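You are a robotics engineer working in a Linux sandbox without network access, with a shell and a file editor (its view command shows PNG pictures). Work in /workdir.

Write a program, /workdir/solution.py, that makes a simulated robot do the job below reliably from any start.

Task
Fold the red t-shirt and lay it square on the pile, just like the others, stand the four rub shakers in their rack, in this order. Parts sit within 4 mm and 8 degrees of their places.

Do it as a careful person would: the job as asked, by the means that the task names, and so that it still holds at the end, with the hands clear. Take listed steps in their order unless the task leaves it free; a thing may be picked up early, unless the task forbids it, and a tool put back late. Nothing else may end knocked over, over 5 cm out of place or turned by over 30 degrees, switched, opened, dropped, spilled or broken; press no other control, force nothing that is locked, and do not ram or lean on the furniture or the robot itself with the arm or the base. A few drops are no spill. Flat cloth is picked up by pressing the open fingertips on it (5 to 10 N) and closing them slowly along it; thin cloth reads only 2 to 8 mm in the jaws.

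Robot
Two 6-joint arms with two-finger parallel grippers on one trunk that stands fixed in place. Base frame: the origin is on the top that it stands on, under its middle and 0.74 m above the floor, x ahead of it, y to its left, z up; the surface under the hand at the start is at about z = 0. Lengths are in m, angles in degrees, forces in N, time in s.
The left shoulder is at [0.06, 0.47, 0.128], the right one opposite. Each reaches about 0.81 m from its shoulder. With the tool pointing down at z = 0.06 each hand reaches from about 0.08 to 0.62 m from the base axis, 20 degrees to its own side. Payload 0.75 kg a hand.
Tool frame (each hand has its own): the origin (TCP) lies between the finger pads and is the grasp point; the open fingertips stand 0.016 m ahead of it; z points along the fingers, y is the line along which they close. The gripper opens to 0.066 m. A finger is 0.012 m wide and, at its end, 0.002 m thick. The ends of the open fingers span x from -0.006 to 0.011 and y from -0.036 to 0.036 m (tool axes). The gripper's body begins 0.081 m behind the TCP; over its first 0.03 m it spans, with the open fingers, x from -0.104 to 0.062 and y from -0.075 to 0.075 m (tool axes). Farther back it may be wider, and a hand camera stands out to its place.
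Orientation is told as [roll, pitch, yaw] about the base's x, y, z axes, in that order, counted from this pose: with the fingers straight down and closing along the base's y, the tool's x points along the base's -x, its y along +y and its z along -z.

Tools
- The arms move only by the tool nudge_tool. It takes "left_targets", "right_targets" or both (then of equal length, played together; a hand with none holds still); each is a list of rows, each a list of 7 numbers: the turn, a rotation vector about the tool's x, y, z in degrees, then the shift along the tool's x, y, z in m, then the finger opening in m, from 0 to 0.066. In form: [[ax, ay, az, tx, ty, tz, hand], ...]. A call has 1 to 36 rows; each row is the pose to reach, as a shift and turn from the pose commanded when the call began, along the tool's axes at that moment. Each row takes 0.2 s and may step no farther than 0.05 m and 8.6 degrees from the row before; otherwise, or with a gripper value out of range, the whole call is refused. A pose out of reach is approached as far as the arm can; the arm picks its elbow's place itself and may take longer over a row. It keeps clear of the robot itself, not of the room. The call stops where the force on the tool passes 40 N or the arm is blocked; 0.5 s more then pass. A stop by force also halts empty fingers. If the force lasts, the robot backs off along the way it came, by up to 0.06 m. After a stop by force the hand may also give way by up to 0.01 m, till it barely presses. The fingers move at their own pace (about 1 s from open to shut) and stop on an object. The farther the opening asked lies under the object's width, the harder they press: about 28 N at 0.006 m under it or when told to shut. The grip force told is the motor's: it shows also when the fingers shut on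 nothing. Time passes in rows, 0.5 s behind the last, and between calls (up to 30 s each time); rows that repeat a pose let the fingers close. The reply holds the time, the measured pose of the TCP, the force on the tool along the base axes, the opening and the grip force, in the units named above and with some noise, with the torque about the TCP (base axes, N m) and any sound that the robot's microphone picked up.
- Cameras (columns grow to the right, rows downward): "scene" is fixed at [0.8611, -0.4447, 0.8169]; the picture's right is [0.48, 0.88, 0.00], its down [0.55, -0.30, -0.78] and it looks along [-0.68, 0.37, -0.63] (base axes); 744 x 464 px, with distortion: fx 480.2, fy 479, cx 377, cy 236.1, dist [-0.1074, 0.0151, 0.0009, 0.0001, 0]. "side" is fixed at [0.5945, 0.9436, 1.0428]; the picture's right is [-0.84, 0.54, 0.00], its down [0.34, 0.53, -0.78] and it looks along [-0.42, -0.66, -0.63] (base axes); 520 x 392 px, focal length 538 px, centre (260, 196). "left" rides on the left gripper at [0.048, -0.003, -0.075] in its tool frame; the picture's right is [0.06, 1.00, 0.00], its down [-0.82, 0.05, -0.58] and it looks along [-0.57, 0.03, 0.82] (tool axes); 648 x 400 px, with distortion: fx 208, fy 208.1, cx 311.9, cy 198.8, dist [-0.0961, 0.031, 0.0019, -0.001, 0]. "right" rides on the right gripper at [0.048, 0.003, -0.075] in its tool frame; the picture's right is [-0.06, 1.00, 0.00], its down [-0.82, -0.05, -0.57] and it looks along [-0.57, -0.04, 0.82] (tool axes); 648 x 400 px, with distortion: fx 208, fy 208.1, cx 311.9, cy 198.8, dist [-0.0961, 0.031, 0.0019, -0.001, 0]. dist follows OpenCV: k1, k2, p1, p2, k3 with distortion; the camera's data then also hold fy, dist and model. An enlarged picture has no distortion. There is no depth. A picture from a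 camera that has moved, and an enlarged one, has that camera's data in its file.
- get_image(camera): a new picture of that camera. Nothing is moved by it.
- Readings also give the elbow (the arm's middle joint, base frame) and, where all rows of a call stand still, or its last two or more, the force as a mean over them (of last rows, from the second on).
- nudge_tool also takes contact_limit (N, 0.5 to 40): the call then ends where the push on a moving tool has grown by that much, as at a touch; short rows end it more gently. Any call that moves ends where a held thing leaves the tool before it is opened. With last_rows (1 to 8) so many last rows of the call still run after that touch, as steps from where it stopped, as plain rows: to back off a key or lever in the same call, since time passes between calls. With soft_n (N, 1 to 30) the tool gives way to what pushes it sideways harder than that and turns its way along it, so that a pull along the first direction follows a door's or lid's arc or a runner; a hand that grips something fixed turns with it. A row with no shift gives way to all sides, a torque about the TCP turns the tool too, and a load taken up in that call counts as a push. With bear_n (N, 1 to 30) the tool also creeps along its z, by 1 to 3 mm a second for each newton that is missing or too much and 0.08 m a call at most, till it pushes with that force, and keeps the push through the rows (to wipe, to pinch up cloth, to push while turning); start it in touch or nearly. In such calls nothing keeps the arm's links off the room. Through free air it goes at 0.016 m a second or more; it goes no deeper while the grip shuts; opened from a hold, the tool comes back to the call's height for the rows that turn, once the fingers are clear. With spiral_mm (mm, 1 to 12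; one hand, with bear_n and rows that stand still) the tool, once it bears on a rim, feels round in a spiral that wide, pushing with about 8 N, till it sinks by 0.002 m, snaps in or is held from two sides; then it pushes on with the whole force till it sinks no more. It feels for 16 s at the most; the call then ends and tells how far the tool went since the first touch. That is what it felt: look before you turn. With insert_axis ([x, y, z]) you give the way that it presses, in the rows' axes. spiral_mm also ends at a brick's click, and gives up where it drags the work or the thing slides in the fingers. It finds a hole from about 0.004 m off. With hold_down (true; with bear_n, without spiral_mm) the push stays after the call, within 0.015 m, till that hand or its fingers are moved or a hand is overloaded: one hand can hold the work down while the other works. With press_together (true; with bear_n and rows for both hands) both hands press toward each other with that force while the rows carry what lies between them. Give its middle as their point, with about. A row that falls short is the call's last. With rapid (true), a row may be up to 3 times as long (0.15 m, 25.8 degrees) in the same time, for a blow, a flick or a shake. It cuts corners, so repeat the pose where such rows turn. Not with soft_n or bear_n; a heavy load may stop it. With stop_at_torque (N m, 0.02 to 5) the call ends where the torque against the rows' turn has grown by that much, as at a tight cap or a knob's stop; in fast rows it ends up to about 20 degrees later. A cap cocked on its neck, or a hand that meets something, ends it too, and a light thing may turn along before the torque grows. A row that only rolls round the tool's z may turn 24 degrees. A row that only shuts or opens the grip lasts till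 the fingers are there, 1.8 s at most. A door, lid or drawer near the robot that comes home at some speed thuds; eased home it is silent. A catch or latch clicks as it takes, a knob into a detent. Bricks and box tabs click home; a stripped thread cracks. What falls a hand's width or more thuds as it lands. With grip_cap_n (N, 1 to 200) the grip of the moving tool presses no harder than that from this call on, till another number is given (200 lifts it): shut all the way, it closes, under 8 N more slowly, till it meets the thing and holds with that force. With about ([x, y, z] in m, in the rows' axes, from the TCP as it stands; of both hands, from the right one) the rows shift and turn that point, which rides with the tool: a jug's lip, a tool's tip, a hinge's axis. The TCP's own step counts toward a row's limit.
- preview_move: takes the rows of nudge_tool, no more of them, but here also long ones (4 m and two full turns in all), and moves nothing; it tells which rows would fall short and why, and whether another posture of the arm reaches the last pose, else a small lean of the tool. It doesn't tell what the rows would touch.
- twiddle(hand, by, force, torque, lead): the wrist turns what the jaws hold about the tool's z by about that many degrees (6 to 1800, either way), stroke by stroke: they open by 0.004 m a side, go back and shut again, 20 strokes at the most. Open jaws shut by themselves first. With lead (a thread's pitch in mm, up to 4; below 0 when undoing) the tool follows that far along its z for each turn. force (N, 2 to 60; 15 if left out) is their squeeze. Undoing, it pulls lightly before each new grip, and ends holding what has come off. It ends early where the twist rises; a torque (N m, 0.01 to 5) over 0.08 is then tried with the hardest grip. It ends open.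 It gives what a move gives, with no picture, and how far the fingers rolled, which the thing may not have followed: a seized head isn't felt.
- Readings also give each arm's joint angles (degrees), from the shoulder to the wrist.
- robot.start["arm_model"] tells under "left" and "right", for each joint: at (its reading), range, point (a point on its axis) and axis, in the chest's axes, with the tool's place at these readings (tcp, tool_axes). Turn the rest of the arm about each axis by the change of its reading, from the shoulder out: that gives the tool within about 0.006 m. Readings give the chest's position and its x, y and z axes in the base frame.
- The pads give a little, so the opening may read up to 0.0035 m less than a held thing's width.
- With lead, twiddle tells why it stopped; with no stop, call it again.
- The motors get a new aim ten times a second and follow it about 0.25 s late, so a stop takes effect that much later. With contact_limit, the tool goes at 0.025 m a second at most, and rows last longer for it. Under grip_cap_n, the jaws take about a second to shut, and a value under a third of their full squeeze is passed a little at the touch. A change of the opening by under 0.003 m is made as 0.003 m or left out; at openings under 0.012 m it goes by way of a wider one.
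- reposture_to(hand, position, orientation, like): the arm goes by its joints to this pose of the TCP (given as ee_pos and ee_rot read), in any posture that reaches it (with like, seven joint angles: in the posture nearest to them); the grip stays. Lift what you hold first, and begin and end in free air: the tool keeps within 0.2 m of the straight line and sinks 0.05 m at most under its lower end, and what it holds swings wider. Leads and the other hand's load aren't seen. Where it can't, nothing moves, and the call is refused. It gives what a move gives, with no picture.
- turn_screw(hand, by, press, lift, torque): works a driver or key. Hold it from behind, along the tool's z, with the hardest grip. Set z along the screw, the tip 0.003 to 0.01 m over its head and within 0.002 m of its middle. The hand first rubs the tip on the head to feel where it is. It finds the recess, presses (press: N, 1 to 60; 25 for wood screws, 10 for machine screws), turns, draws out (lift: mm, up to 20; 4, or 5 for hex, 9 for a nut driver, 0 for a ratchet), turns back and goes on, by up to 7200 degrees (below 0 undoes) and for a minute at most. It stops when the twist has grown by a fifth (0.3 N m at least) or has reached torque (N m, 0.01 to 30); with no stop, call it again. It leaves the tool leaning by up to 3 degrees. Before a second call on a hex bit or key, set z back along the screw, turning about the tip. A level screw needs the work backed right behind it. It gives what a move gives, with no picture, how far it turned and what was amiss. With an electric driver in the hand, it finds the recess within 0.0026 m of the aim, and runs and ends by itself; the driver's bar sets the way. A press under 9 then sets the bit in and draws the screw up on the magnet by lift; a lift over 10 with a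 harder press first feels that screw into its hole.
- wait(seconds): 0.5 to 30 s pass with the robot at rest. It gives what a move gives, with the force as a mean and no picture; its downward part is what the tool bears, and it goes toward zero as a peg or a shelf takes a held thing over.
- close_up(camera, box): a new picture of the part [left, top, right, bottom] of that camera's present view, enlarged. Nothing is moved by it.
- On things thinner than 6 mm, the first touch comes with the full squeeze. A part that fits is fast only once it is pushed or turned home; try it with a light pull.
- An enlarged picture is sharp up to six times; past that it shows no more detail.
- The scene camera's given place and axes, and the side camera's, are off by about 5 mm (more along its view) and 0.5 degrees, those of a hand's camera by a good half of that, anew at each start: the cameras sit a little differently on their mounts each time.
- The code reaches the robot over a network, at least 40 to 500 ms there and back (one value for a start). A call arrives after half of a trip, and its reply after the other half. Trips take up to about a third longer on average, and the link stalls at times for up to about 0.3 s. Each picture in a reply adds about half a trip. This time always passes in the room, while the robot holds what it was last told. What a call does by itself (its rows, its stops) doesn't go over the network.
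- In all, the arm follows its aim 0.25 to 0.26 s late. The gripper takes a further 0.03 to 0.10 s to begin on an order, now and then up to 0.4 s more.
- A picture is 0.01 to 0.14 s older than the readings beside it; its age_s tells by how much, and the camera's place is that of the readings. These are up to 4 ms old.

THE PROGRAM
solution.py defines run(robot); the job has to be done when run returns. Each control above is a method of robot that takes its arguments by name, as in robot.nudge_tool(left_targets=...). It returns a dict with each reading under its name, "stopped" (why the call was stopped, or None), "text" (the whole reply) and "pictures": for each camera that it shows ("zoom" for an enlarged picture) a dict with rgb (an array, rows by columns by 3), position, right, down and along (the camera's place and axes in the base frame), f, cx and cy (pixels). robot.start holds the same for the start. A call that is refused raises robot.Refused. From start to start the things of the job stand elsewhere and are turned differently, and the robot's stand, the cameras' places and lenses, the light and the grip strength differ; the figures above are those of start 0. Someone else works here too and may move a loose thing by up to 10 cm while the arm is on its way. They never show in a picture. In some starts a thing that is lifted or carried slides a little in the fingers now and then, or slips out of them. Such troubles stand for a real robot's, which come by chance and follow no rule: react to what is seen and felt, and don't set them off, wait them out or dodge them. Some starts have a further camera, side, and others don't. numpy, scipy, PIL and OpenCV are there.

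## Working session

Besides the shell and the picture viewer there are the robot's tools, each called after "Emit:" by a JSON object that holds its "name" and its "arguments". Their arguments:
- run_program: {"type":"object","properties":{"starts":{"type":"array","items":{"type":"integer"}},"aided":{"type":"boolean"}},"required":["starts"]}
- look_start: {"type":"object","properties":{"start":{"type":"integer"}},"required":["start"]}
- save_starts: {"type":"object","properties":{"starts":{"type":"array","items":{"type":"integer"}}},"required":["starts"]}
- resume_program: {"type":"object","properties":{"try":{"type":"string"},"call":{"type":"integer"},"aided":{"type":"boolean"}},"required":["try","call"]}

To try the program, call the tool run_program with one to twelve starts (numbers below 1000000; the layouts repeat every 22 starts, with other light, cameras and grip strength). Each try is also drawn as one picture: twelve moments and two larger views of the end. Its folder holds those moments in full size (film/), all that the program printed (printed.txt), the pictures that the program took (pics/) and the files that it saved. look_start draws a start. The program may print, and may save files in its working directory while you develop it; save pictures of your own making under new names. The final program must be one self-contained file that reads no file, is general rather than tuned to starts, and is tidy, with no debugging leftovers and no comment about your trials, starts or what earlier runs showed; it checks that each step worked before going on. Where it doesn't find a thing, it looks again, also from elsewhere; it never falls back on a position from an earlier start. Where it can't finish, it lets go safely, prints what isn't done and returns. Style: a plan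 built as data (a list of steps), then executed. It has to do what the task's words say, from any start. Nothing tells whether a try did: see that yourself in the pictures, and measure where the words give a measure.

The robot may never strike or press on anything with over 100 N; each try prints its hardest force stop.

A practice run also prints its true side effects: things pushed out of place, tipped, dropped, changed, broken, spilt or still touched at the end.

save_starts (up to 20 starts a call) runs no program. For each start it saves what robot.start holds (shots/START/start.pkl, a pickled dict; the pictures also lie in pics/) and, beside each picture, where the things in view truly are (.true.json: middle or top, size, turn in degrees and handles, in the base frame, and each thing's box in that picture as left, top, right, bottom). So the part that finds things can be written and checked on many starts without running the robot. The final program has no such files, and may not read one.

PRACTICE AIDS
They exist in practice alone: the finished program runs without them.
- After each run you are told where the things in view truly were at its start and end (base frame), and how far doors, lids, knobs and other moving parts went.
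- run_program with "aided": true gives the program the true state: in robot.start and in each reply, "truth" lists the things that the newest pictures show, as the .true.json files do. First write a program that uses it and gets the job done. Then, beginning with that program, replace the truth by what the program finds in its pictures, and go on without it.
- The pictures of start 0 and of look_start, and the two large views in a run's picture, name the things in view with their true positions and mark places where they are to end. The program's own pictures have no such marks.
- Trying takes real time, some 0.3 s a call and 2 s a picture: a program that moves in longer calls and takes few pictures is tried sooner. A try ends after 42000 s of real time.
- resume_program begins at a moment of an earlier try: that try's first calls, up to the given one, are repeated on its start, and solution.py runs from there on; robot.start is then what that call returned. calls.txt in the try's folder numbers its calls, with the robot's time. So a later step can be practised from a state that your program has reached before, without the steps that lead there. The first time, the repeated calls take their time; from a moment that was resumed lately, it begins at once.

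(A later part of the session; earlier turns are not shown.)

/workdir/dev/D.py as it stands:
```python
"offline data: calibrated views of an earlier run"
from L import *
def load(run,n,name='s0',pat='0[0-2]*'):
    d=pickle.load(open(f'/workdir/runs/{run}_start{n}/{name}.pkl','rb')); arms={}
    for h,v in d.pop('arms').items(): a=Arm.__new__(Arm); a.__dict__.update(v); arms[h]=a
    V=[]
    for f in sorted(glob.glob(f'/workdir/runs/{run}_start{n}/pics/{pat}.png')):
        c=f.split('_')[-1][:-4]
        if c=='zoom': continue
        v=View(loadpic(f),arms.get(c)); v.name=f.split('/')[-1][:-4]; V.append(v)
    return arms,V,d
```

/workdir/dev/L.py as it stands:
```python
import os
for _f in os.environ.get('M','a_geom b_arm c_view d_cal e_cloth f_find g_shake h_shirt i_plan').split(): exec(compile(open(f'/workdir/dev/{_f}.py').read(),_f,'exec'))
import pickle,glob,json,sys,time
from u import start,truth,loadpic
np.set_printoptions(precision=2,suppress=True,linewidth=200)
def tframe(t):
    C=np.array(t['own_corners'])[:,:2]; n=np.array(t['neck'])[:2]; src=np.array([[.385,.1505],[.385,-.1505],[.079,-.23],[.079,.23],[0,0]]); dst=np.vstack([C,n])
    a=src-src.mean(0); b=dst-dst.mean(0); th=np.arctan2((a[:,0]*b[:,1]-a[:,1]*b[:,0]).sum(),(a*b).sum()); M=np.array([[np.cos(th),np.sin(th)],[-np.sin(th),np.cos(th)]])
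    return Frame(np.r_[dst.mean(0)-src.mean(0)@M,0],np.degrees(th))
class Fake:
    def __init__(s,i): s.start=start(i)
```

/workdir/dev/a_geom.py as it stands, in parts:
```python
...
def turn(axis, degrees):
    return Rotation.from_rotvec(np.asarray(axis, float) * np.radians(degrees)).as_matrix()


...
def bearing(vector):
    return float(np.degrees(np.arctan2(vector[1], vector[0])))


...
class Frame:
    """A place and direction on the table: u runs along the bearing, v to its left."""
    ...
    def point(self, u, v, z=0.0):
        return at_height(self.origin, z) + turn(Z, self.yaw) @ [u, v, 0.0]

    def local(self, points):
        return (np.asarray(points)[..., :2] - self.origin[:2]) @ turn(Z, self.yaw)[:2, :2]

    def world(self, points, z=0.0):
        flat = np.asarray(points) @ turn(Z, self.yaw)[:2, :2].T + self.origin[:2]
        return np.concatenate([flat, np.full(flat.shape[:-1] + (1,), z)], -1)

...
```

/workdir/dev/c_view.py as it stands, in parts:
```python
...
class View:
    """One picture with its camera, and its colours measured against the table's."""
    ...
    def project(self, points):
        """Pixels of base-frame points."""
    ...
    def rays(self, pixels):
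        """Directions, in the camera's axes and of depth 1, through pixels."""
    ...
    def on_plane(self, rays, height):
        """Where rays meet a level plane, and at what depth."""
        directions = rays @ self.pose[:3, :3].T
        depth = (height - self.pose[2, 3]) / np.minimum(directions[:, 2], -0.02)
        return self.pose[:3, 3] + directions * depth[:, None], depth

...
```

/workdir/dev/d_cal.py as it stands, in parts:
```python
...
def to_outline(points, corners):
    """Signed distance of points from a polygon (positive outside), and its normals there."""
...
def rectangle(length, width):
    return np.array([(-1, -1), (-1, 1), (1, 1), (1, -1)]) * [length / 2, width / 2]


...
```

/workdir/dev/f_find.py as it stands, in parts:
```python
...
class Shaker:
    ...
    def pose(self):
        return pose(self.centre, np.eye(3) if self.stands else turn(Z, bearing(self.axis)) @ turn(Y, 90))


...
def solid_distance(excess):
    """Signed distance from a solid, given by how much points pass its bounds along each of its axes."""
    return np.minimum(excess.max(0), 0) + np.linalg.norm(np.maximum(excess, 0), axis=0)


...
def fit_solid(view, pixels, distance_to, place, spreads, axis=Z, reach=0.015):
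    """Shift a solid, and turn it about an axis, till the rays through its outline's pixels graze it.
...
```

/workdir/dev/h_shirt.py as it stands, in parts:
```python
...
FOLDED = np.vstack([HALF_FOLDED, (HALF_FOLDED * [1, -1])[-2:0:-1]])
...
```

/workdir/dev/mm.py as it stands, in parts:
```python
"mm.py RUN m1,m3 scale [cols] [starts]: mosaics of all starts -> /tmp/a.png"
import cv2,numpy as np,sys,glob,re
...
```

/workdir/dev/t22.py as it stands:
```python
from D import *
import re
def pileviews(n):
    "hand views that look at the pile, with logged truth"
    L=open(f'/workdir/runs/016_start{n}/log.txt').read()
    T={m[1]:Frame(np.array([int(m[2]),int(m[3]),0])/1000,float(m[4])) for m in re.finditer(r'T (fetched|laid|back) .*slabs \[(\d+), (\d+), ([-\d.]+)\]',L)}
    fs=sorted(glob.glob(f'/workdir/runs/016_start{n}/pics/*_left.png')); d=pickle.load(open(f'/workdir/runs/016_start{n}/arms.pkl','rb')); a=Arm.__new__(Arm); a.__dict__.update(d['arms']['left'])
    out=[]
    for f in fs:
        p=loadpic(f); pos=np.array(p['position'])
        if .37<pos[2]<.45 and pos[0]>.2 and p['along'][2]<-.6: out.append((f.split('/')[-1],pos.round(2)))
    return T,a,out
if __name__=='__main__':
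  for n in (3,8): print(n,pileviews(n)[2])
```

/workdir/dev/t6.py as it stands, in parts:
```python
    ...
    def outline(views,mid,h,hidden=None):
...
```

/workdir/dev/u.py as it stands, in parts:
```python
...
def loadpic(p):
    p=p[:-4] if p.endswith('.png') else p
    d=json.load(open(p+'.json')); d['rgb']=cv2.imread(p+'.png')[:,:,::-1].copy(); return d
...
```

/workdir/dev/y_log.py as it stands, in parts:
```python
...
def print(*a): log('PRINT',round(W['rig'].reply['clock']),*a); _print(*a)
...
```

```bash
cd /workdir/dev; cat > t23.py <<'E'
from t22 import *
FB=FOLDED
def to_pile(points,height):
    flat=points[...,:2].reshape(-1,2)
    half=np.array([.092,.086]); r=.02
    side=solid_distance(np.moveaxis(abs(points[...,:2])-half+r,-1,0))-r
    return solid_distance(np.stack([side,abs(points[...,2]-height/2)-height/2]))
ims=[]
for n in (1,3,5,8,10,11,12,13,15,18,20):
    T,a,fs=pileviews(n); meet=[f for f,p in fs if p[1]<.15 and p[0]>.25]; i0=[f for f,p in fs].index(meet[0])
    for tag,f,h in (('fetched',meet[0],.056),('laid',meet[1],.08),('back',fs[-1][0],.08)):
        if tag=='back' and n==3: continue
        v=View(loadpic(f'/workdir/runs/016_start{n}/pics/{f}'),a); t=T[tag]; res=[]
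        for d in ([0,0,0],[.02,-.02,12],[-.02,.02,-12]):
            g=Frame(t.point(d[0],d[1]),t.yaw+d[2])
            cloth=v.cloth(); px=v.outline(cloth,v.colour[...,0]-v.colour[...,1],~cloth); t0=time.time()
            place,fit=fit_solid(v,px,partial(to_pile,height=h),pose(g.origin,turn(Z,g.yaw)),[.03,.03,.001,15],reach=.04)
            res.append((t.local(place[:3,3])*1000).round().tolist()+[round(bearing(place[:3,0])-t.yaw,1),len(fit)])
        print(n,tag,f,len(px),res,round(time.time()-t0,2))
        if n in(3,8,20,1):
            im=v.rgb[...,::-1].copy()
            for p in px: cv2.circle(im,tuple(p.round().astype(int)),1,(255,0,0),-1)
            for p in fit: cv2.circle(im,tuple(p.round().astype(int)),1,(0,255,0),-1)
            c=v.project(t.point(0,0,.05)).astype(int); ims.append(cv2.resize(im[max(0,c[1]-100):max(0,c[1]-100)+200,c[0]-100:c[0]+100],(360,360)))
ims+=[ims[0]*0]*(-len(ims)%4); cv2.imwrite('/tmp/a.png',np.vstack([np.hstack(ims[i:i+4]) for i in range(0,len(ims),4)]))
E
python3 -W ignore t23.py
```

```text
1 fetched 196_left.png 280 [[-3.0, 3.0, -1.4, 168], [-2.0, 4.0, 0.6, 158], [-4.0, 3.0, -2.3, 160]] 0.1
1 laid 216_left.png 292 [[-3.0, 1.0, -3.7, 118], [2.0, -4.0, 4.2, 135], [-11.0, 2.0, -5.1, 101]] 0.09
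1 back 228_left.png 288 [[-2.0, 6.0, -0.9, 148], [-2.0, 5.0, 0.2, 153], [-8.0, 10.0, -7.4, 105]] 0.08
3 fetched 238_left.png 291 [[-4.0, 4.0, -1.8, 178], [-3.0, 5.0, 0.5, 161], [-5.0, 3.0, -2.4, 168]] 0.09
3 laid 258_left.png 283 [[0.0, 8.0, -5.6, 70], [2.0, -11.0, 8.5, 91], [-3.0, 13.0, -8.8, 91]] 0.09
5 fetched 236_left.png 323 [[-1.0, 0.0, -1.1, 161], [0.0, 2.0, 1.4, 148], [-32.0, 5.0, -9.8, 73]] 0.09
5 laid 255_left.png 270 [[1.0, -1.0, -3.8, 117], [5.0, -5.0, 2.9, 102], [-3.0, -1.0, -4.6, 111]] 0.08
5 back 638_left.png 253 [[2.0, 5.0, -3.2, 91], [6.0, -4.0, 4.5, 94], [-2.0, 5.0, -4.4, 86]] 0.07
8 fetched 219_left.png 332 [[0.0, 8.0, -0.7, 163], [1.0, 9.0, 1.9, 153], [-26.0, 9.0, -3.6, 107]] 0.09
8 laid 240_left.png 279 [[2.0, 10.0, -2.8, 105], [7.0, -3.0, 9.5, 76], [1.0, 10.0, -3.4, 99]] 0.08
8 back 261_left.png 279 [[7.0, 10.0, -0.3, 113], [10.0, -4.0, 7.8, 99], [4.0, 8.0, -4.6, 106]] 0.08
10 fetched 254_left.png 311 [[-2.0, 2.0, -1.5, 168], [-1.0, 4.0, 0.9, 155], [-26.0, 3.0, -2.3, 118]] 0.09
10 laid 275_left.png 282 [[4.0, 3.0, -2.8, 158], [4.0, 1.0, 0.2, 154], [-4.0, 4.0, -4.0, 109]] 0.08
10 back 287_left.png 301 [[1.0, 7.0, -1.6, 148], [-1.0, -0.0, 4.0, 131], [-3.0, 7.0, -3.8, 129]] 0.09
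11 fetched 207_left.png 309 [[3.0, -1.0, -1.7, 157], [5.0, 0.0, 1.1, 146], [-21.0, -0.0, -3.5, 114]] 0.09
11 laid 227_left.png 294 [[8.0, 1.0, -3.2, 126], [12.0, -8.0, 3.3, 136], [3.0, -1.0, -5.7, 100]] 0.09
11 back 239_left.png 299 [[8.0, -4.0, 1.8, 149], [8.0, -6.0, 2.2, 152], [-1.0, 6.0, -7.6, 102]] 0.08
12 fetched 209_left.png 289 [[-2.0, 3.0, -1.8, 180], [-1.0, 4.0, 0.5, 159], [-3.0, 2.0, -2.7, 166]] 0.08
12 laid 230_left.png 282 [[1.0, 5.0, -2.6, 135], [9.0, 4.0, -0.7, 142], [-5.0, 5.0, -2.3, 119]] 0.08
12 back 242_left.png 291 [[3.0, 5.0, -1.5, 110], [8.0, 2.0, 3.7, 118], [-3.0, 5.0, -2.3, 107]] 0.08
13 fetched 255_left.png 334 [[-2.0, 5.0, -0.5, 156], [-0.0, 6.0, 1.4, 153], [-27.0, 5.0, -2.6, 114]] 0.09
13 laid 276_left.png 302 [[-7.0, 10.0, -5.6, 96], [6.0, -9.0, 14.3, 67], [-8.0, 10.0, -6.8, 89]] 0.08
13 back 299_left.png 263 [[-11.0, 9.0, -0.5, 108], [-9.0, 7.0, 4.9, 94], [-11.0, 12.0, -2.9, 103]] 0.07
15 fetched 218_left.png 314 [[-8.0, 1.0, -0.8, 159], [-6.0, 3.0, 1.7, 148], [-28.0, 2.0, -4.5, 73]] 0.1
15 laid 238_left.png 291 [[-3.0, 4.0, -4.0, 137], [-2.0, -2.0, 1.5, 132], [-7.0, 4.0, -6.0, 128]] 0.09
15 back 250_left.png 289 [[-6.0, 6.0, -0.1, 177], [-6.0, 5.0, 0.6, 166], [-7.0, 7.0, -1.9, 179]] 0.1
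18 fetched 214_left.png 284 [[-6.0, 1.0, -0.8, 162], [-5.0, 2.0, 1.3, 153], [-7.0, -0.0, -2.4, 150]] 0.09
18 laid 232_left.png 287 [[-1.0, 5.0, -6.0, 124], [-0.0, -6.0, 3.8, 110], [-4.0, 6.0, -7.7, 117]] 0.1
18 back 244_left.png 277 [[-2.0, 11.0, -3.9, 158], [-2.0, 6.0, 1.5, 138], [-3.0, 12.0, -4.8, 146]] 0.1
20 fetched 236_left.png 324 [[6.0, -2.0, 0.1, 139], [8.0, -1.0, 1.6, 141], [-24.0, 2.0, -9.7, 86]] 0.09
20 laid 257_left.png 290 [[8.0, -2.0, -1.6, 98], [10.0, -11.0, 6.3, 130], [-4.0, 3.0, -12.0, 100]] 0.08
20 back 347_left.png 282 [[9.0, -0.0, -3.0, 79], [13.0, -10.0, 3.4, 119], [-23.0, 12.0, -10.0, 80]] 0.07
```

View /tmp/a.png

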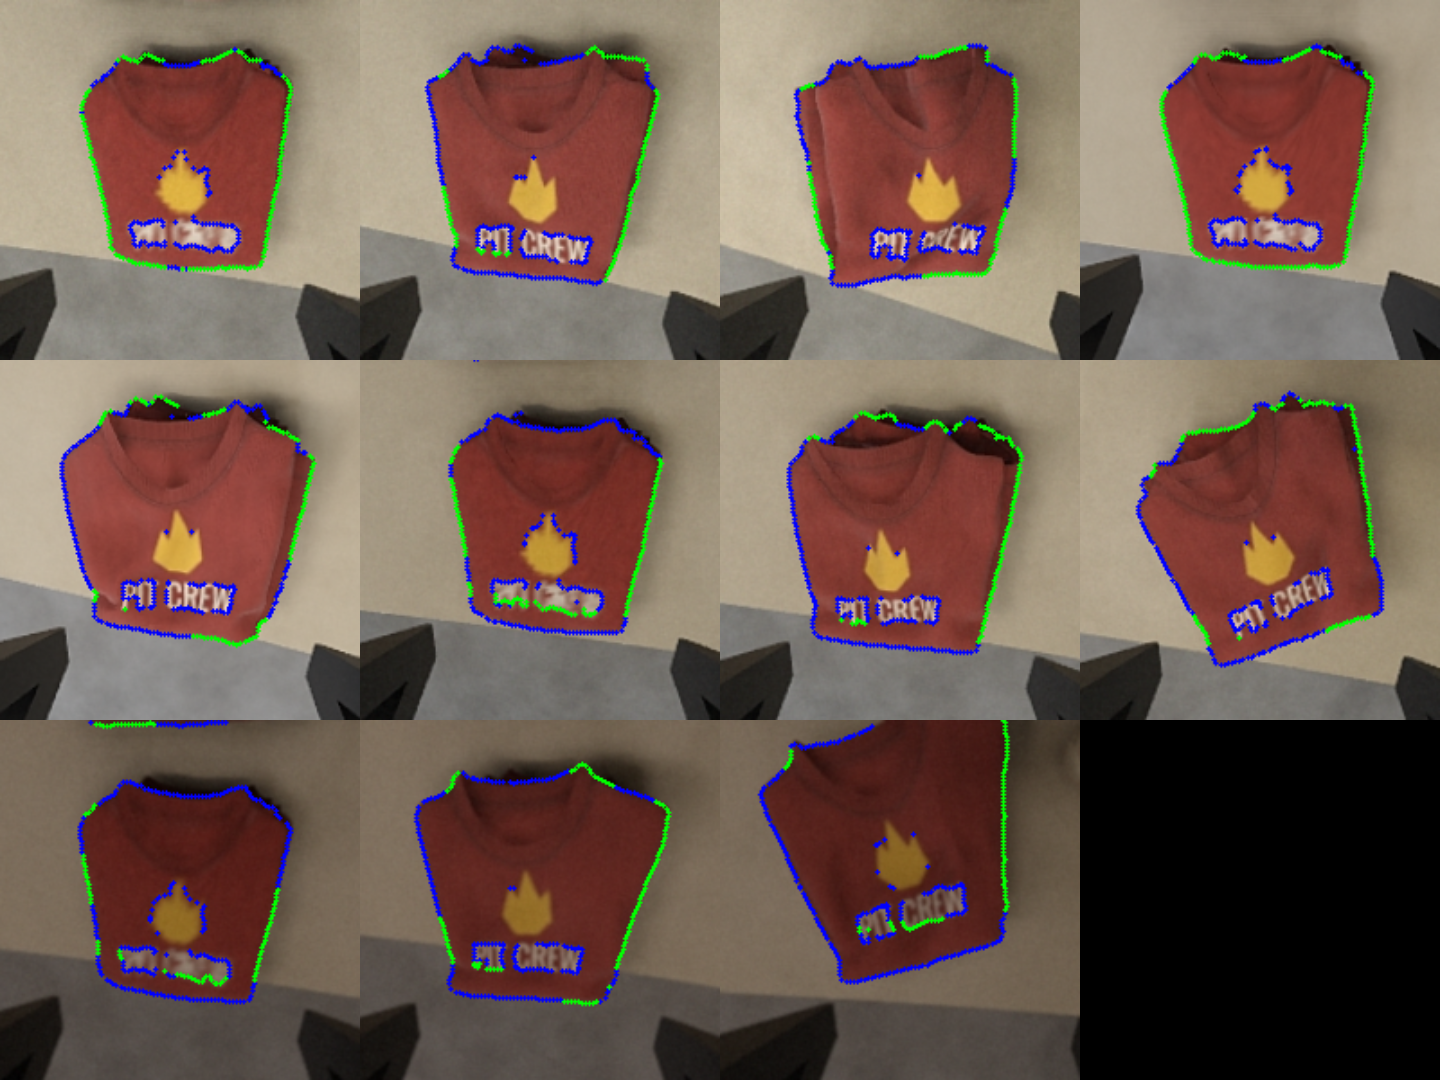

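```bash
cd /workdir/dev; cat > t23.py <<'E'
from t22 import *
def trk(frame, points, corners, last):
    for reach in np.geomspace(.04,last,8):
        local = frame.local(points); local=local[(abs(local)<.15).all(1)]
        distance, normals = to_outline(local, corners)
        slopes = np.c_[normals, local[:, 0] * normals[:, 1] - local[:, 1] * normals[:, 0]]
        weighted = slopes / (1 + (distance[:, None] / reach) ** 2) ** 2
        u, v, yaw = np.linalg.solve(weighted.T @ slopes + np.diag([0.5, 0.5, 0.02]), weighted.T @ distance)
        frame = Frame(frame.point(u, v), frame.yaw + np.degrees(yaw))
    return frame
def outl(view,mid,h):
    cloth = cv2.morphologyEx(view.cloth().astype(np.uint8), cv2.MORPH_OPEN, np.ones((3, 3)))
    seeds=mid.world(rectangle(0.09, 0.09), h)
    pieces = [contour for contour in cv2.findContours(cloth, cv2.RETR_EXTERNAL, cv2.CHAIN_APPROX_SIMPLE)[0] if any(cv2.pointPolygonTest(contour, pixel, False) > 0 for pixel in view.project(seeds).tolist())]
    piece = cv2.drawContours(np.zeros_like(cloth), pieces, -1, 1, cv2.FILLED)
    return view.on_plane(view.rays(view.outline(piece, view.colour[..., 0] - view.colour[..., 1], ~view.cloth())),h)[0][:,:2]
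R={}
for n in (1,3,5,8,10,11,12,13,15,18,20):
    T,a,fs=pileviews(n); meet=[f for f,p in fs if p[1]<.15 and p[0]>.25]; i0=[f for f,p in fs].index(meet[0])
    for tag,f,hs in (('fetched',meet[0],(.05,)),('laid',meet[1],(.066,.08)),('back',fs[-1][0],(.066,.08))):
        if tag=='back' and n==3: continue
        v=View(loadpic(f'/workdir/runs/016_start{n}/pics/{f}'),a); t=T[tag]
        for h in hs:
          for d in ([0,0,0],[.03,-.02,15],[-.02,.03,-15]):
            g=Frame(t.point(d[0],d[1]),t.yaw+d[2]); P=outl(v,g,h)
            for name,C in (('F',FOLDED),('R',rectangle(.19,.178))):
              for last in (.002,.015):
                r=trk(g,P,C,last); R.setdefault((tag,h,name,last),[]).append([*(t.local(r.origin)*1000),r.yaw-t.yaw,np.mean(abs(to_outline(r.local(P),C)[0])<.015)])
for k,v in R.items(): v=np.array(v); print(k,'mean',v.mean(0),'sd',v.std(0)[:3],'max',abs(v).max(0)[:3],v[:,3].min().round(2))
E
python3 -W ignore t23.py
```

```text
('fetched', 0.05, 'F', 0.002) mean [-3.77  1.28 -0.55  1.  ] sd [4.16 2.75 0.31] max [10.5   7.13  1.02] 1.0
('fetched', 0.05, 'F', 0.015) mean [-4.13  1.86 -0.55  1.  ] sd [4.16 2.71 0.27] max [11.05  7.65  0.96] 1.0
('fetched', 0.05, 'R', 0.002) mean [-1.8   0.38 -0.74  0.98] sd [4.1  4.13 2.99] max [ 9.22 10.52  5.35] 0.93
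('fetched', 0.05, 'R', 0.015) mean [-1.02  1.2  -0.61  1.  ] sd [4.2  2.69 0.44] max [8.34 7.28 1.52] 0.99
('laid', 0.066, 'F', 0.002) mean [-3.4   0.36  0.3   0.69] sd [7.17 8.03 6.57] max [15.94 17.78 15.34] 0.48
('laid', 0.066, 'F', 0.015) mean [-3.62  0.17 -1.07  0.74] sd [4.71 5.61 3.53] max [14.88 14.07  8.55] 0.38
('laid', 0.066, 'R', 0.002) mean [ 4.63 -2.3  -0.87  0.89] sd [5.69 5.27 4.56] max [14.1  12.79  9.27] 0.65
('laid', 0.066, 'R', 0.015) mean [ 5.35 -1.84 -0.6   0.95] sd [4.94 3.83 2.19] max [12.3   9.55  7.28] 0.75
('laid', 0.08, 'F', 0.002) mean [-5.2   1.49 -0.23  0.86] sd [5.39 5.96 4.84] max [16.05 15.23 12.42] 0.61
('laid', 0.08, 'F', 0.015) mean [-4.04  1.73 -0.87  0.91] sd [4.52 4.16 2.07] max [13.13 11.32  7.01] 0.67
('laid', 0.08, 'R', 0.002) mean [1.29 0.74 0.01 0.96] sd [5.14 4.09 3.53] max [ 9.85 11.42  7.78] 0.76
('laid', 0.08, 'R', 0.015) mean [ 1.05  0.95 -0.16  0.98] sd [4.66 2.93 1.47] max [7.18 7.56 4.84] 0.89
('back', 0.066, 'F', 0.002) mean [-1.14  5.39  0.82  0.84] sd [7.09 5.83 5.19] max [16.02 14.51 12.78] 0.63
('back', 0.066, 'F', 0.015) mean [-0.04  4.54 -0.64  0.9 ] sd [6.56 4.7  1.63] max [11.54 10.17  5.36] 0.77
('back', 0.066, 'R', 0.002) mean [ 4.37  3.64 -0.28  0.96] sd [7.51 5.27 3.27] max [15.8  12.59  9.72] 0.8
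('back', 0.066, 'R', 0.015) mean [ 4.08  4.11 -0.52  0.98] sd [7.   4.53 1.66] max [13.69 11.94  5.12] 0.86
('back', 0.08, 'F', 0.002) mean [-1.96  4.61  0.01  0.95] sd [6.89 4.71 3.63] max [14.93 10.11 11.63] 0.81
('back', 0.08, 'F', 0.015) mean [-1.46  4.63 -0.38  0.98] sd [6.84 4.37 1.46] max [13.54 11.53  2.91] 0.88
('back', 0.08, 'R', 0.002) mean [ 1.06  4.21 -0.09  0.97] sd [7.68 5.01 3.51] max [15.78 15.34 12.74] 0.77
('back', 0.08, 'R', 0.015) mean [ 1.38  4.53 -0.33  0.98] sd [7.14 4.38 1.71] max [12.84 12.59  4.05] 0.82
```

```bash
cd /workdir; for s in 5 20 8; do echo "--- $s"; awk '/slide the pile back/{f=1} f' runs/016_start$s/log.txt | grep -v '^T' | cut -c1-170 | head -n 48; done; grep -h -A3 'no hold' runs/016_start{5,18}/log.txt | cut -c1-200
```

```text
--- 5
== slide the pile back to its place True 422
 home [393, 377, 9.6]
 rack [358, -295, -0.1] []
 aim right [223, -395, 47] [27.  0.] -> [398, -335, 63] [22.  0.] 432
 insert True [0, -1, -5]
 rack [357, -296, -0.6] [0]
 aim right [96, -226, 45] [82.  0.] -> [316, -335, 63] [28.  0.] 461
 insert True [1, -1, -4]
 rack [356, -296, -0.5] [0, 1]
 aim left [43, 290, 45] [-95.   0.] -> [245, 0, 46] [-69.   0.] 503
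  stop stopped in row 10 (left hand): the force on the tool changed by as much as was asked; the commanded pose now l [] [[246, 0, 65]]
 rack [356, -297, -0.5] [0, 1]
 aim right [247, 2, 44] [68.  0.] -> [397, -257, 63] [32.  0.] 538
  stop stopped in row 2 (right hand): the force on the tool changed by as much as was asked; the commanded pose now l [] [[396, -257, 165]]
 insert False [0, 0, 81]
  stop stopped in row 16 (right hand): the force on the tool changed by as much as was asked; the commanded pose now  [] [[444, -149, 67]]
 rack [356, -296, -0.6] [0, 1]
 aim right [444, -151, 46] [40.  0.] -> [397, -257, 63] [32.  0.] 575
  stop stopped in row 2 (right hand): the force on the tool changed by as much as was asked; the commanded pose now l [] [[396, -258, 167]]
 insert False [0, -2, 84]
  stop stopped in row 15 (right hand): the force on the tool changed by as much as was asked; the commanded pose now  [] [[445, -148, 63]]
 rack [356, -296, -0.6] [0, 1]
 aim right [446, -149, 46] [40.  0.] -> [397, -257, 63] [32.  0.] 606
  stop stopped in row 2 (right hand): the force on the tool changed by as much as was asked; the commanded pose now l [] [[397, -258, 166]]
 insert False [0, -2, 83]
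  stop stopped in row 16 (right hand): the force on the tool changed by as much as was asked; the commanded pose now  [] [[444, -150, 64]]
 rack [356, -296, -0.5] [0, 1]
 aim right [445, -151, 46] [40.  0.] -> [396, -257, 63] [32.  0.] 637
  stop stopped in row 2 (right hand): the force on the tool changed by as much as was asked; the commanded pose now l [] [[397, -256, 166]]
 insert False [0, 0, 84]
  stop stopped in row 16 (right hand): the force on the tool changed by as much as was asked; the commanded pose now  [] [[445, -149, 63]]
 rack [356, -297, -0.7] [0, 1]
 aim right [447, -150, 46] [40.  0.] -> [397, -257, 63] [32.  0.] 668
  stop stopped in row 2 (right hand): the force on the tool changed by as much as was asked; the commanded pose now l [] [[396, -258, 166]]
 insert False [0, -1, 83]
  stop stopped in row 15 (right hand): the force on the tool changed by as much as was asked; the commanded pose now  [] [[446, -148, 64]]
 rack [356, -296, -0.5] [0, 1]
 aim right [447, -149, 46] [40.  0.] -> [397, -257, 63] [32.  0.] 697
  stop stopped in row 1 (right hand): the force on the tool changed by as much as was asked; the commanded pose now l [] [[398, -258, 166]]
 insert False [1, -2, 83]
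  stop stopped in row 16 (right hand): the force on the tool changed by as much as was asked; the commanded pose now  [] [[446, -150, 64]]
 rack [356, -296, -0.5] [0, 1]
 aim right [448, -151, 46] [40.  0.] -> [396, -257, 63] [32.  0.] 729
  stop stopped in row 2 (right hand): the force on the tool changed by as much as was asked; the commanded pose now l [] [[396, -258, 165]]
 insert False [0, -2, 82]
  stop stopped in row 16 (right hand): the force on the tool changed by as much as was asked; the commanded pose now  [] [[447, -150, 64]]
 rack [356, -296, -0.5] [0, 1]
 aim right [447, -151, 46] [39.  0.] -> [397, -257, 63] [32.  0.] 759
--- 20
== slide the pile back to its place True 386
 home [323, 294, 1.4]
 rack [311, -397, -0.7] []
 aim right [42, -332, 47] [100.  24.] -> [351, -438, 63] [ 6. 24.] 397
 insert True [1, 1, -4]
 rack [310, -397, -0.6] [0]
 aim right [247, -550, 45] [-23.   0.] -> [270, -437, 64] [9. 0.] 430
PRINT 441 a shaker has slid in the fingers; taking it anew
  stop stopped in row 14 (right hand): the force on the tool changed by as much as was asked; the commanded pose now  [] [[246, -550, 70]]
 rack [310, -397, -0.9] [0]
 aim right [246, -550, 45] [-23.   0.] -> [270, -437, 64] [9. 0.] 458
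  stop stopped in row 6 (right hand): the held thing left the tool; the commanded pose is now the measured one [] [[269, -478, 136]]
PRINT 467 stand the shakers in the rack: the hand has no hold of its shaker
 rack [311, -397, -1.2] [0]
 rack [310, -397, -1.0] [0]
 survey [330, 309, 3.5] [310, -397, -1.0] [[250, -522, 46], [64, 276, 46], [226, 486, 46]] [0]
 rack [310, -397, -0.7] [0]
 aim right [257, -530, 45] [-15.   0.] -> [270, -436, 63] [9. 0.] 533
PRINT 540 a shaker has slid in the fingers; taking it anew
  stop stopped in row 12 (right hand): the force on the tool changed by as much as was asked; the commanded pose now  [] [[246, -551, 70]]
 rack [310, -397, -0.4] [0]
 aim right [246, -551, 45] [-24.   0.] -> [270, -437, 64] [9. 0.] 556
 insert True [1, -1, -4]
 rack [309, -397, -1.1] [0, 1]
 aim left [78, 267, 46] [-85.   0.] -> [245, 0, 46] [-68.   0.] 588
  stop stopped in row 10 (left hand): the force on the tool changed by as much as was asked; the commanded pose now l [] [[246, 1, 62]]
 rack [309, -397, -1.0] [0, 1]
 aim right [246, 5, 44] [69.  0.] -> [350, -357, 63] [31.  0.] 618
 insert True [1, -1, -4]
 rack [309, -397, -1.5] [0, 1, 2]
 aim left [244, 476, 44] [-28.   0.] -> [245, 0, 46] [-68.   0.] 656
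  stop stopped in row 10 (left hand): the force on the tool changed by as much as was asked; the commanded pose now l [] [[245, -1, 65]]
 rack [309, -397, -1.2] [0, 1, 2]
 aim right [246, 2, 45] [68.  0.] -> [270, -356, 64] [28.  0.] 694
 insert True [1, 1, -3]
PRINT 724 stand the shakers in the rack: the rack is not where it was
PRINT 745 stand the shakers in the rack: the rack is not where it was
 rack [307, -398, -2.1] [0, 1, 2, 3]
 survey [330, 309, 3.5] [307, -398, -2.1] [] [0, 1, 2, 3]
PRINT 770 stand the shakers in the rack: the rack is not where it was
 rack [308, -396, -0.5] [0, 1, 2, 3]
 survey [330, 309, 3.5] [308, -396, -0.5] [] [0, 1, 2, 3]
 rack [310, -398, -2.8] [0, 1, 2, 3]
== stand the shakers in the rack True 796
--- 8
PRINT 359 slide the pile back to its place: the pile is not where it was
 pile [430, 44, -9.5]
 pile [427, 43, -11.2]
 pile [388, 305, 19.1]
== slide the pile back to its place True 386
 home [388, 309, 8.1]
 rack [366, -441, 0.4] []
 aim right [242, -536, 44] [-20.   0.] -> [406, -481, 59] [-2.  0.] 396
  stop stopped in row 8 (right hand): the force on the tool changed by as much as was asked; the commanded pose now l [] [[407, -481, 77]]
 insert True [1, 0, -2]
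 rack [366, -441, 0.6] [0]
 aim right [195, -627, 41] [-49.   0.] -> [327, -481, 59] [-2.  0.] 429
 insert True [2, 0, -5]
 rack [366, -441, 0.7] [0, 1]
 aim left [124, 302, 44] [-89.   0.] -> [245, 0, 46] [-68.   0.] 459
PRINT 471 a shaker has slid in the fingers; taking it anew
  stop stopped in row 13 (left hand): the force on the tool changed by as much as was asked; the commanded pose now l [] [[221, 75, 69]]
 rack [367, -440, 0.7] [0, 1]
 aim left [222, 75, 44] [-68.   0.] -> [245, 0, 46] [-68.   0.] 494
 rack [367, -441, 0.7] [0, 1]
 aim right [245, -2, 43] [68.  0.] -> [406, -400, 58] [41.  0.] 520
  stop stopped in row 2 (right hand): the force on the tool changed by as much as was asked; the commanded pose now l [] [[406, -400, 165]]
 insert False [-1, 0, 87]
  stop stopped in row 15 (right hand): the force on the tool changed by as much as was asked; the commanded pose now  [] [[396, -273, 61]]
 rack [366, -440, 0.7] [0, 1]
 aim right [397, -274, 42] [30.  0.] -> [406, -400, 58] [42.  0.] 554
  stop stopped in row 2 (right hand): the force on the tool changed by as much as was asked; the commanded pose now l [] [[405, -401, 165]]
 insert False [-1, -1, 87]
  stop stopped in row 15 (right hand): the force on the tool changed by as much as was asked; the commanded pose now  [] [[396, -275, 63]]
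 rack [367, -440, 0.7] [0, 1]
 aim right [396, -276, 43] [30.  0.] -> [406, -400, 58] [41.  0.] 585
  stop stopped in row 3 (right hand): the force on the tool changed by as much as was asked; the commanded pose now l [] [[407, -399, 103]]
 insert False [9, -2, 26]
  stop stopped in row 7 (right hand): the force on the tool changed by as much as was asked; the commanded pose now l [] [[419, -278, 93]]
 rack [371, -441, -4.1] [0, 1]
 aim right [419, -278, 43] [28.  0.] -> [413, -404, 58] [31.  0.] 640
  stop stopped in row 2 (right hand): the force on the tool changed by as much as was asked; the commanded pose now l [] [[413, -403, 165]]
 insert False [0, 1, 88]
  stop stopped in row 15 (right hand): the force on the tool changed by as much as was asked; the commanded pose now  [] [[421, -274, 64]]
 rack [371, -441, -4.1] [0, 1]
 aim right [421, -275, 43] [28.  0.] -> [414, -403, 58] [31.  0.] 670
  stop stopped in row 7 (right hand): the force on the tool changed by as much as was asked; the commanded pose now l [] [[414, -402, 74]]
 insert True [0, 1, -4]
 rack [371, -441, -3.9] [0, 1, 2]
 aim left [192, 353, 44] [-42.   0.] -> [245, 0, 46] [-68.   0.] 701
  stop stopped in row 10 (left hand): the force on the tool changed by as much as was asked; the commanded pose now l [] [[243, 0, 65]]
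 rack [371, -441, -3.9] [0, 1, 2]
 aim right [242, 0, 43] [69.  0.] -> [333, -398, 59] [35.  0.] 737
PRINT 93 stand the shakers out of the way: the hand has no hold of its shaker
 rack [357, -294, -0.2] []
 survey [396, 372, 3.0] [357, -294, -0.2] [[238, 522, 46], [118, -192, 46], [220, -390, 46], [46, 294, 46]] []
 aim right [117, -193, 45] [78.  0.] -> [95, -225, 46] [82.  0.] 127
--
PRINT 90 stand the shakers out of the way: the hand has no hold of its shaker
 rack [301, -395, -0.5] []
 survey [340, 268, -3.0] [301, -395, -0.5] [[244, -546, 46], [172, -390, 46], [-14, 294, 46], [118, 306, 46]] []
== stand the shakers out of the way True 116
```

```bash
cd /workdir/dev; python3 mm.py 016 m1 0.9 6; grep -h "pinch \[('l.*('r\|no cloth\|T half\|side right True" ../runs/016_start{1,3,5,8,10,11,12,13,15,18,20}/log.txt | cut -c1-140 | grep -v "0.00[5-9][0-9]*, " 
```

```text
 side right True [374, 104] [159, 27, 7.1]
 pinch [('l', 0.0024, [3, -5, 5]), ('r', 0.0034, [-1, 0, 3])] 235
T half corners [[86, 83], [-85, 88], [-81, -93], [82, -89]] hem [[-80, -37], [-80, 41]] neck [-89, 0] top 0.038 slabs [473, 56, 188.1] [[22,
 side right True [366, 100] [126, -62, 3.6]
 pinch [('l', 0.0023, [0, -2, 7]), ('r', 0.0029, [2, 1, 9])] 230
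T half corners [[78, 87], [-86, 90], [-85, -88], [77, -85]] hem [[-82, -40], [-84, 35]] neck [-97, 1] top 0.056 slabs [430, -48, 181.2] [[23
 side right True [361, 100] [148, 40, 3.4]
 pinch [('l', 0.0034, [0, -3, 7]), ('r', 0.0034, [-2, 3, 4])] 290
T half corners [[81, 81], [-108, 60], [-72, -91], [88, -81]] hem [[-69, -37], [-72, 31]] neck [-96, 14] top 0.044 slabs [466, 55, 186.3] [[3
 side right True [245, 99] [139, -104, 4.3]
  no cloth right 0.0
 pinch [('l', 0.0031, [1, -2, 6]), ('r', 0.0017, [7, 3, 12])] 249
T half corners [[79, 81], [-74, 104], [-86, -78], [79, -91]] hem [[-83, -23], [-76, 48]] neck [-89, -3] top 0.046 slabs [446, -91, 184.6] [[
 side right True [250, 94] [137, -54, 3.0]
 pinch [('l', 0.0036, [2, 0, 2]), ('r', 0.0043, [0, 2, 8])] 336
T half corners [[86, 81], [-99, 78], [-75, -86], [88, -79]] hem [[-69, -31], [-68, 23]] neck [-90, 20] top 0.041 slabs [450, -46, 186.9] [[3
 side right True [263, 99] [164, 36, 6.6]
 pinch [('l', 0.0019, [0, 0, 4]), ('r', 0.0046, [0, 2, 4])] 219
T half corners [[92, 82], [-74, 83], [-79, -96], [91, -92]] hem [[-76, -42], [-76, 29]] neck [-72, -1] top 0.043 slabs [482, 63, 189.4] [[36
 side right True [226, 95] [77, -49, -0.7]
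T half corners [[87, 89], [-76, 91], [-74, -87], [85, -83]] hem [[-75, -41], [-73, 33]] neck [-81, 29] top 0.053 slabs [385, -52, 182.5] [[-
 side right True [302, 96] [136, 51, 2.3]
  no cloth left 0.001
 pinch [('l', 0.0017, [6, -6, 6]), ('r', 0.0038, [0, 0, 5])] 323
T half corners [[89, 89], [-95, 99], [-57, -99], [83, -80]] hem [[-58, -44], [-66, 21]] neck [-108, 37] top 0.043 slabs [447, 62, 187.4] [[0
 side right True [370, 100] [133, 42, 4.4]
  no cloth right 0.0
T half corners [[81, 78], [-78, 93], [-91, -82], [80, -83]] hem [[-86, -28], [-81, 39]] neck [-99, 10] top 0.045 slabs [446, 56, 187.5] [[-4
 side right True [161, 98] [99, -64, 2.5]
 pinch [('l', 0.0023, [3, 1, 2]), ('r', 0.004, [2, 4, 8])] 249
T half corners [[78, 86], [-96, 81], [-80, -91], [83, -76]] hem [[-81, -37], [-81, 30]] neck [-104, 14] top 0.041 slabs [409, -56, 185.7] [[
 side right True [373, 103] [89, -63, 6.1]
 pinch [('l', 0.0032, [-7, -2, 5]), ('r', 0.0044, [2, -2, 8])] 263
T half corners [[96, 75], [-85, 75], [-95, -65], [95, -94]] hem [[-57, -41], [-61, 26]] neck [-90, 8] top 0.04 slabs [401, -32, 187.3] [[41,
```

View /tmp/a.png

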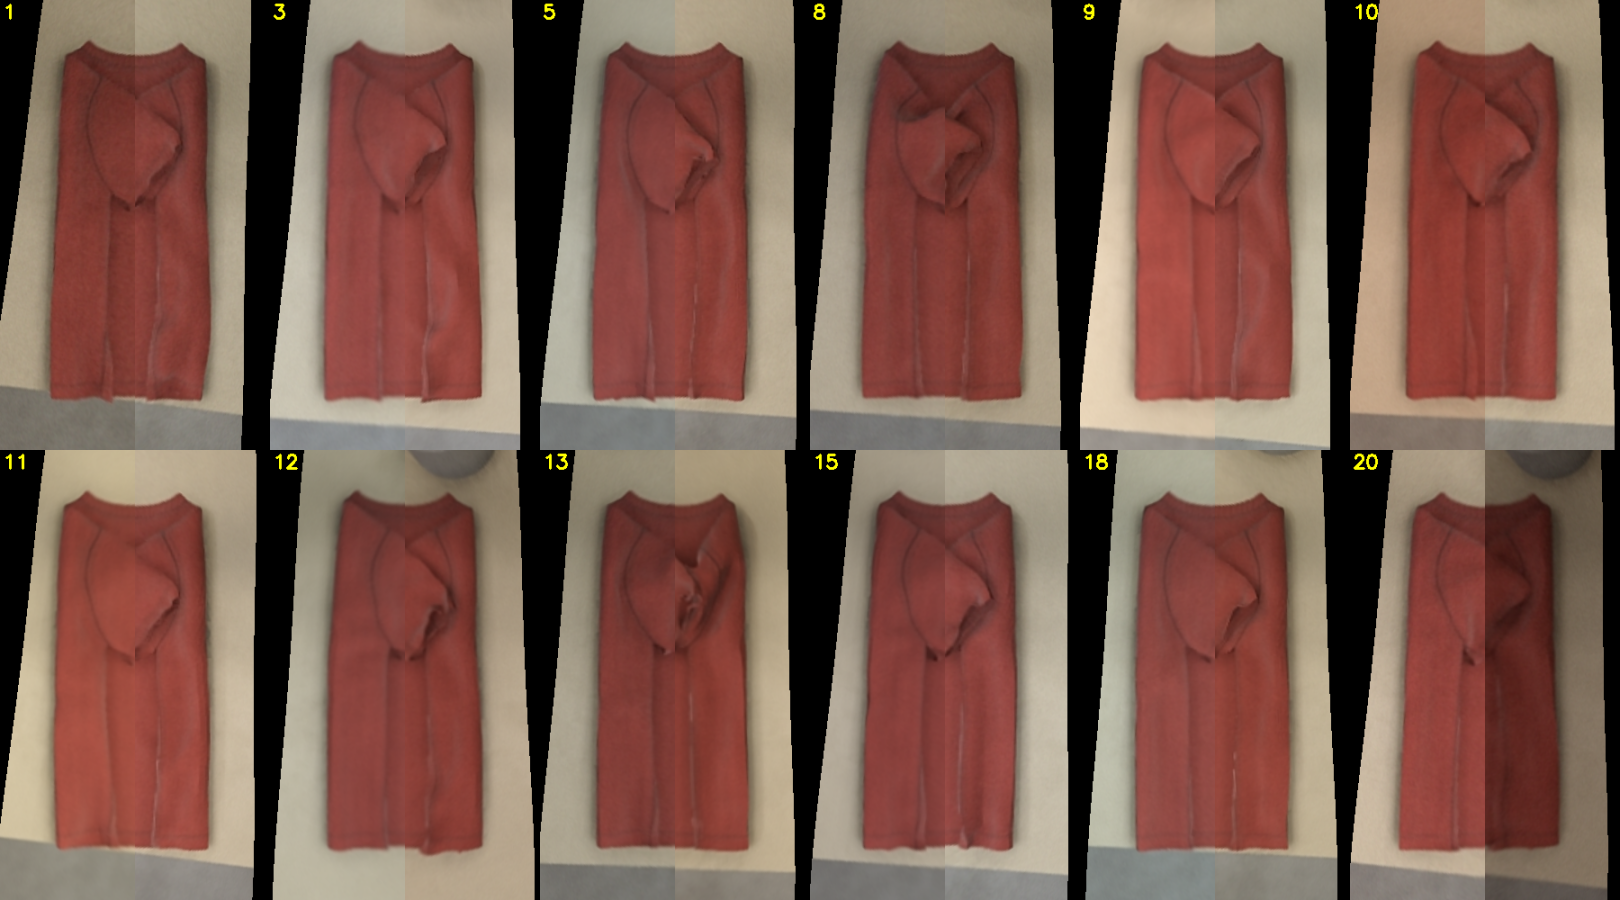

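```bash
cd /workdir; for s in 0 22 24 6 14 21 2 28 7 29; do echo "--- $(head -1 runs/015_start$s/log.txt | grep -o "SHOULDER_GRIP[^)]*") $s"; grep -m2 "pinch \[('l.*('r\|T half\|TROUBLE" runs/015_start$s/log.txt | cut -c1-140; done; cd dev; cat > t24.py <<'E'
from D import *
ims=[]
for n in (1,3,5,8,10,11,12,13,15,18,20,9):
    im=cv2.imread(f'/workdir/runs/016_start{n}/m1.png'); w=im.shape[1]//2
    a=np.hstack([im[30:170,w+150:w+270],im[30:170,270:390]]); a=cv2.resize(a,None,fx=2,fy=2)
    for s in(-1,1):
        for u in(-.004,.036): cv2.line(a,(int(240+s*2*60),int((u+.03)*2000)),(int(240+s*2*90),int((u+.03)*2000)),(0,255,0),1)
    cv2.putText(a,str(n),(3,20),0,.7,(0,255,255),2); ims.append(a)
cv2.imwrite('/tmp/a.png',np.vstack([np.hstack(ims[i:i+3]) for i in range(0,12,3)]))
E
python3 t24.py
```

```text
--- SHOULDER_GRIP': (0.008, 0.028, 0.034 0
 pinch [('l', 0.0, [-1, 0, 7]), ('r', 0.0, [-1, 2, 5])] 101.7
T half corners [[274, 67], [-102, 75], [-99, -93], [277, -85]] hem [[-96, -83], [-99, 63]] neck [280, -8] top 0.034 slabs [393, -55, 182.3] 
--- SHOULDER_GRIP': (0.008, 0.028, 0.034 22
 pinch [('l', 0.0024, [4, 2, 7]), ('r', 0.002, [5, 6, 9])] 159.6
T half corners [[90, 84], [-99, 72], [-97, -96], [91, -88]] hem [[-94, -43], [-94, 16]] neck [-70, -6] top 0.04 slabs [444, -54, 181.6] [[72
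--- SHOULDER_GRIP': (0.008, 0.028, 0.034 24
 pinch [('l', 0.0029, [4, 0, 3]), ('r', 0.0019, [-1, 3, 8])] 145.3
T half corners [[-99, 84], [-102, -92], [83, -85], [82, 78]] hem [[-94, -43], [-95, 32]] neck [-85, -10] top 0.046 slabs [433, -48, 177.4] [
--- SHOULDER_GRIP': (0.008, 0.028, 0.034 6
 pinch [('l', 0.002, [0, -4, 5]), ('r', 0.0016, [2, 1, 3])] 119.3
T half corners [[95, 79], [-94, 79], [-95, -81], [90, -83]] hem [[-92, -69], [-89, 67]] neck [-77, 12] top 0.038 slabs [435, 57, 185.6] [[5,
--- SHOULDER_GRIP': (0.008, 0.028, 0.034 14
 pinch [('l', 0.0004, [3, -2, 2]), ('r', 0.0023, [3, 2, 8])] 99.5
T half corners [[89, 87], [-97, 89], [-97, -85], [109, -70]] hem [[-95, -70], [-94, 72]] neck [36, 71] top 0.056 slabs [433, -51, 200.5] [[-
--- SHOULDER_GRIP': (0.008, 0.028, 0.034 21
 pinch [('l', 0.0023, [6, 1, 3]), ('r', 0.0011, [-1, 0, 9])] 155.1
T half corners [[101, 80], [-87, 84], [-89, -85], [95, -83]] hem [[-84, -32], [-82, 32]] neck [-49, 11] top 0.045 slabs [440, -44, 186.1] [[
--- SHOULDER_GRIP': (0.016, 0.012, 0.04 2
 pinch [('l', 0.0048, [2, -1, 2]), ('r', 0.004, [0, -2, 10])] 98.3
T half corners [[78, 79], [-90, 83], [-93, -83], [83, -82]] hem [[-89, -73], [-87, 65]] neck [-84, 11] top 0.042 slabs [429, -47, 182.0] [[1
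--- SHOULDER_GRIP': (0.016, 0.012, 0.04 28
 pinch [('l', 0.0028, [0, -4, 6]), ('r', 0.0025, [-1, -1, -1])] 174.9
T half corners [[92, 84], [-86, 92], [-93, -81], [78, -88]] hem [[-91, -31], [-83, 29]] neck [-81, 6] top 0.039 slabs [453, 61, 185.9] [[21,
--- SHOULDER_GRIP': (0.008, 0.028, 0.034 7
 pinch [('l', 0.0019, [6, 0, 5]), ('r', 0.0019, [2, 1, 7])] 112.6
T half corners [[89, 79], [-96, 87], [-93, -87], [88, -84]] hem [[-91, -75], [-93, 64]] neck [-68, 18] top 0.046 slabs [444, -55, 185.9] [[1
--- SHOULDER_GRIP': (0.016, 0.012, 0.04 29
 pinch [('l', 0.002, [-2, -1, 6]), ('r', 0.002, [-2, 1, 10])] 160.8
T half corners [[88, 80], [-82, 95], [-85, -87], [92, -82]] hem [[-79, -35], [-80, 39]] neck [-90, -1] top 0.039 slabs [466, -59, 182.7] [[5
```

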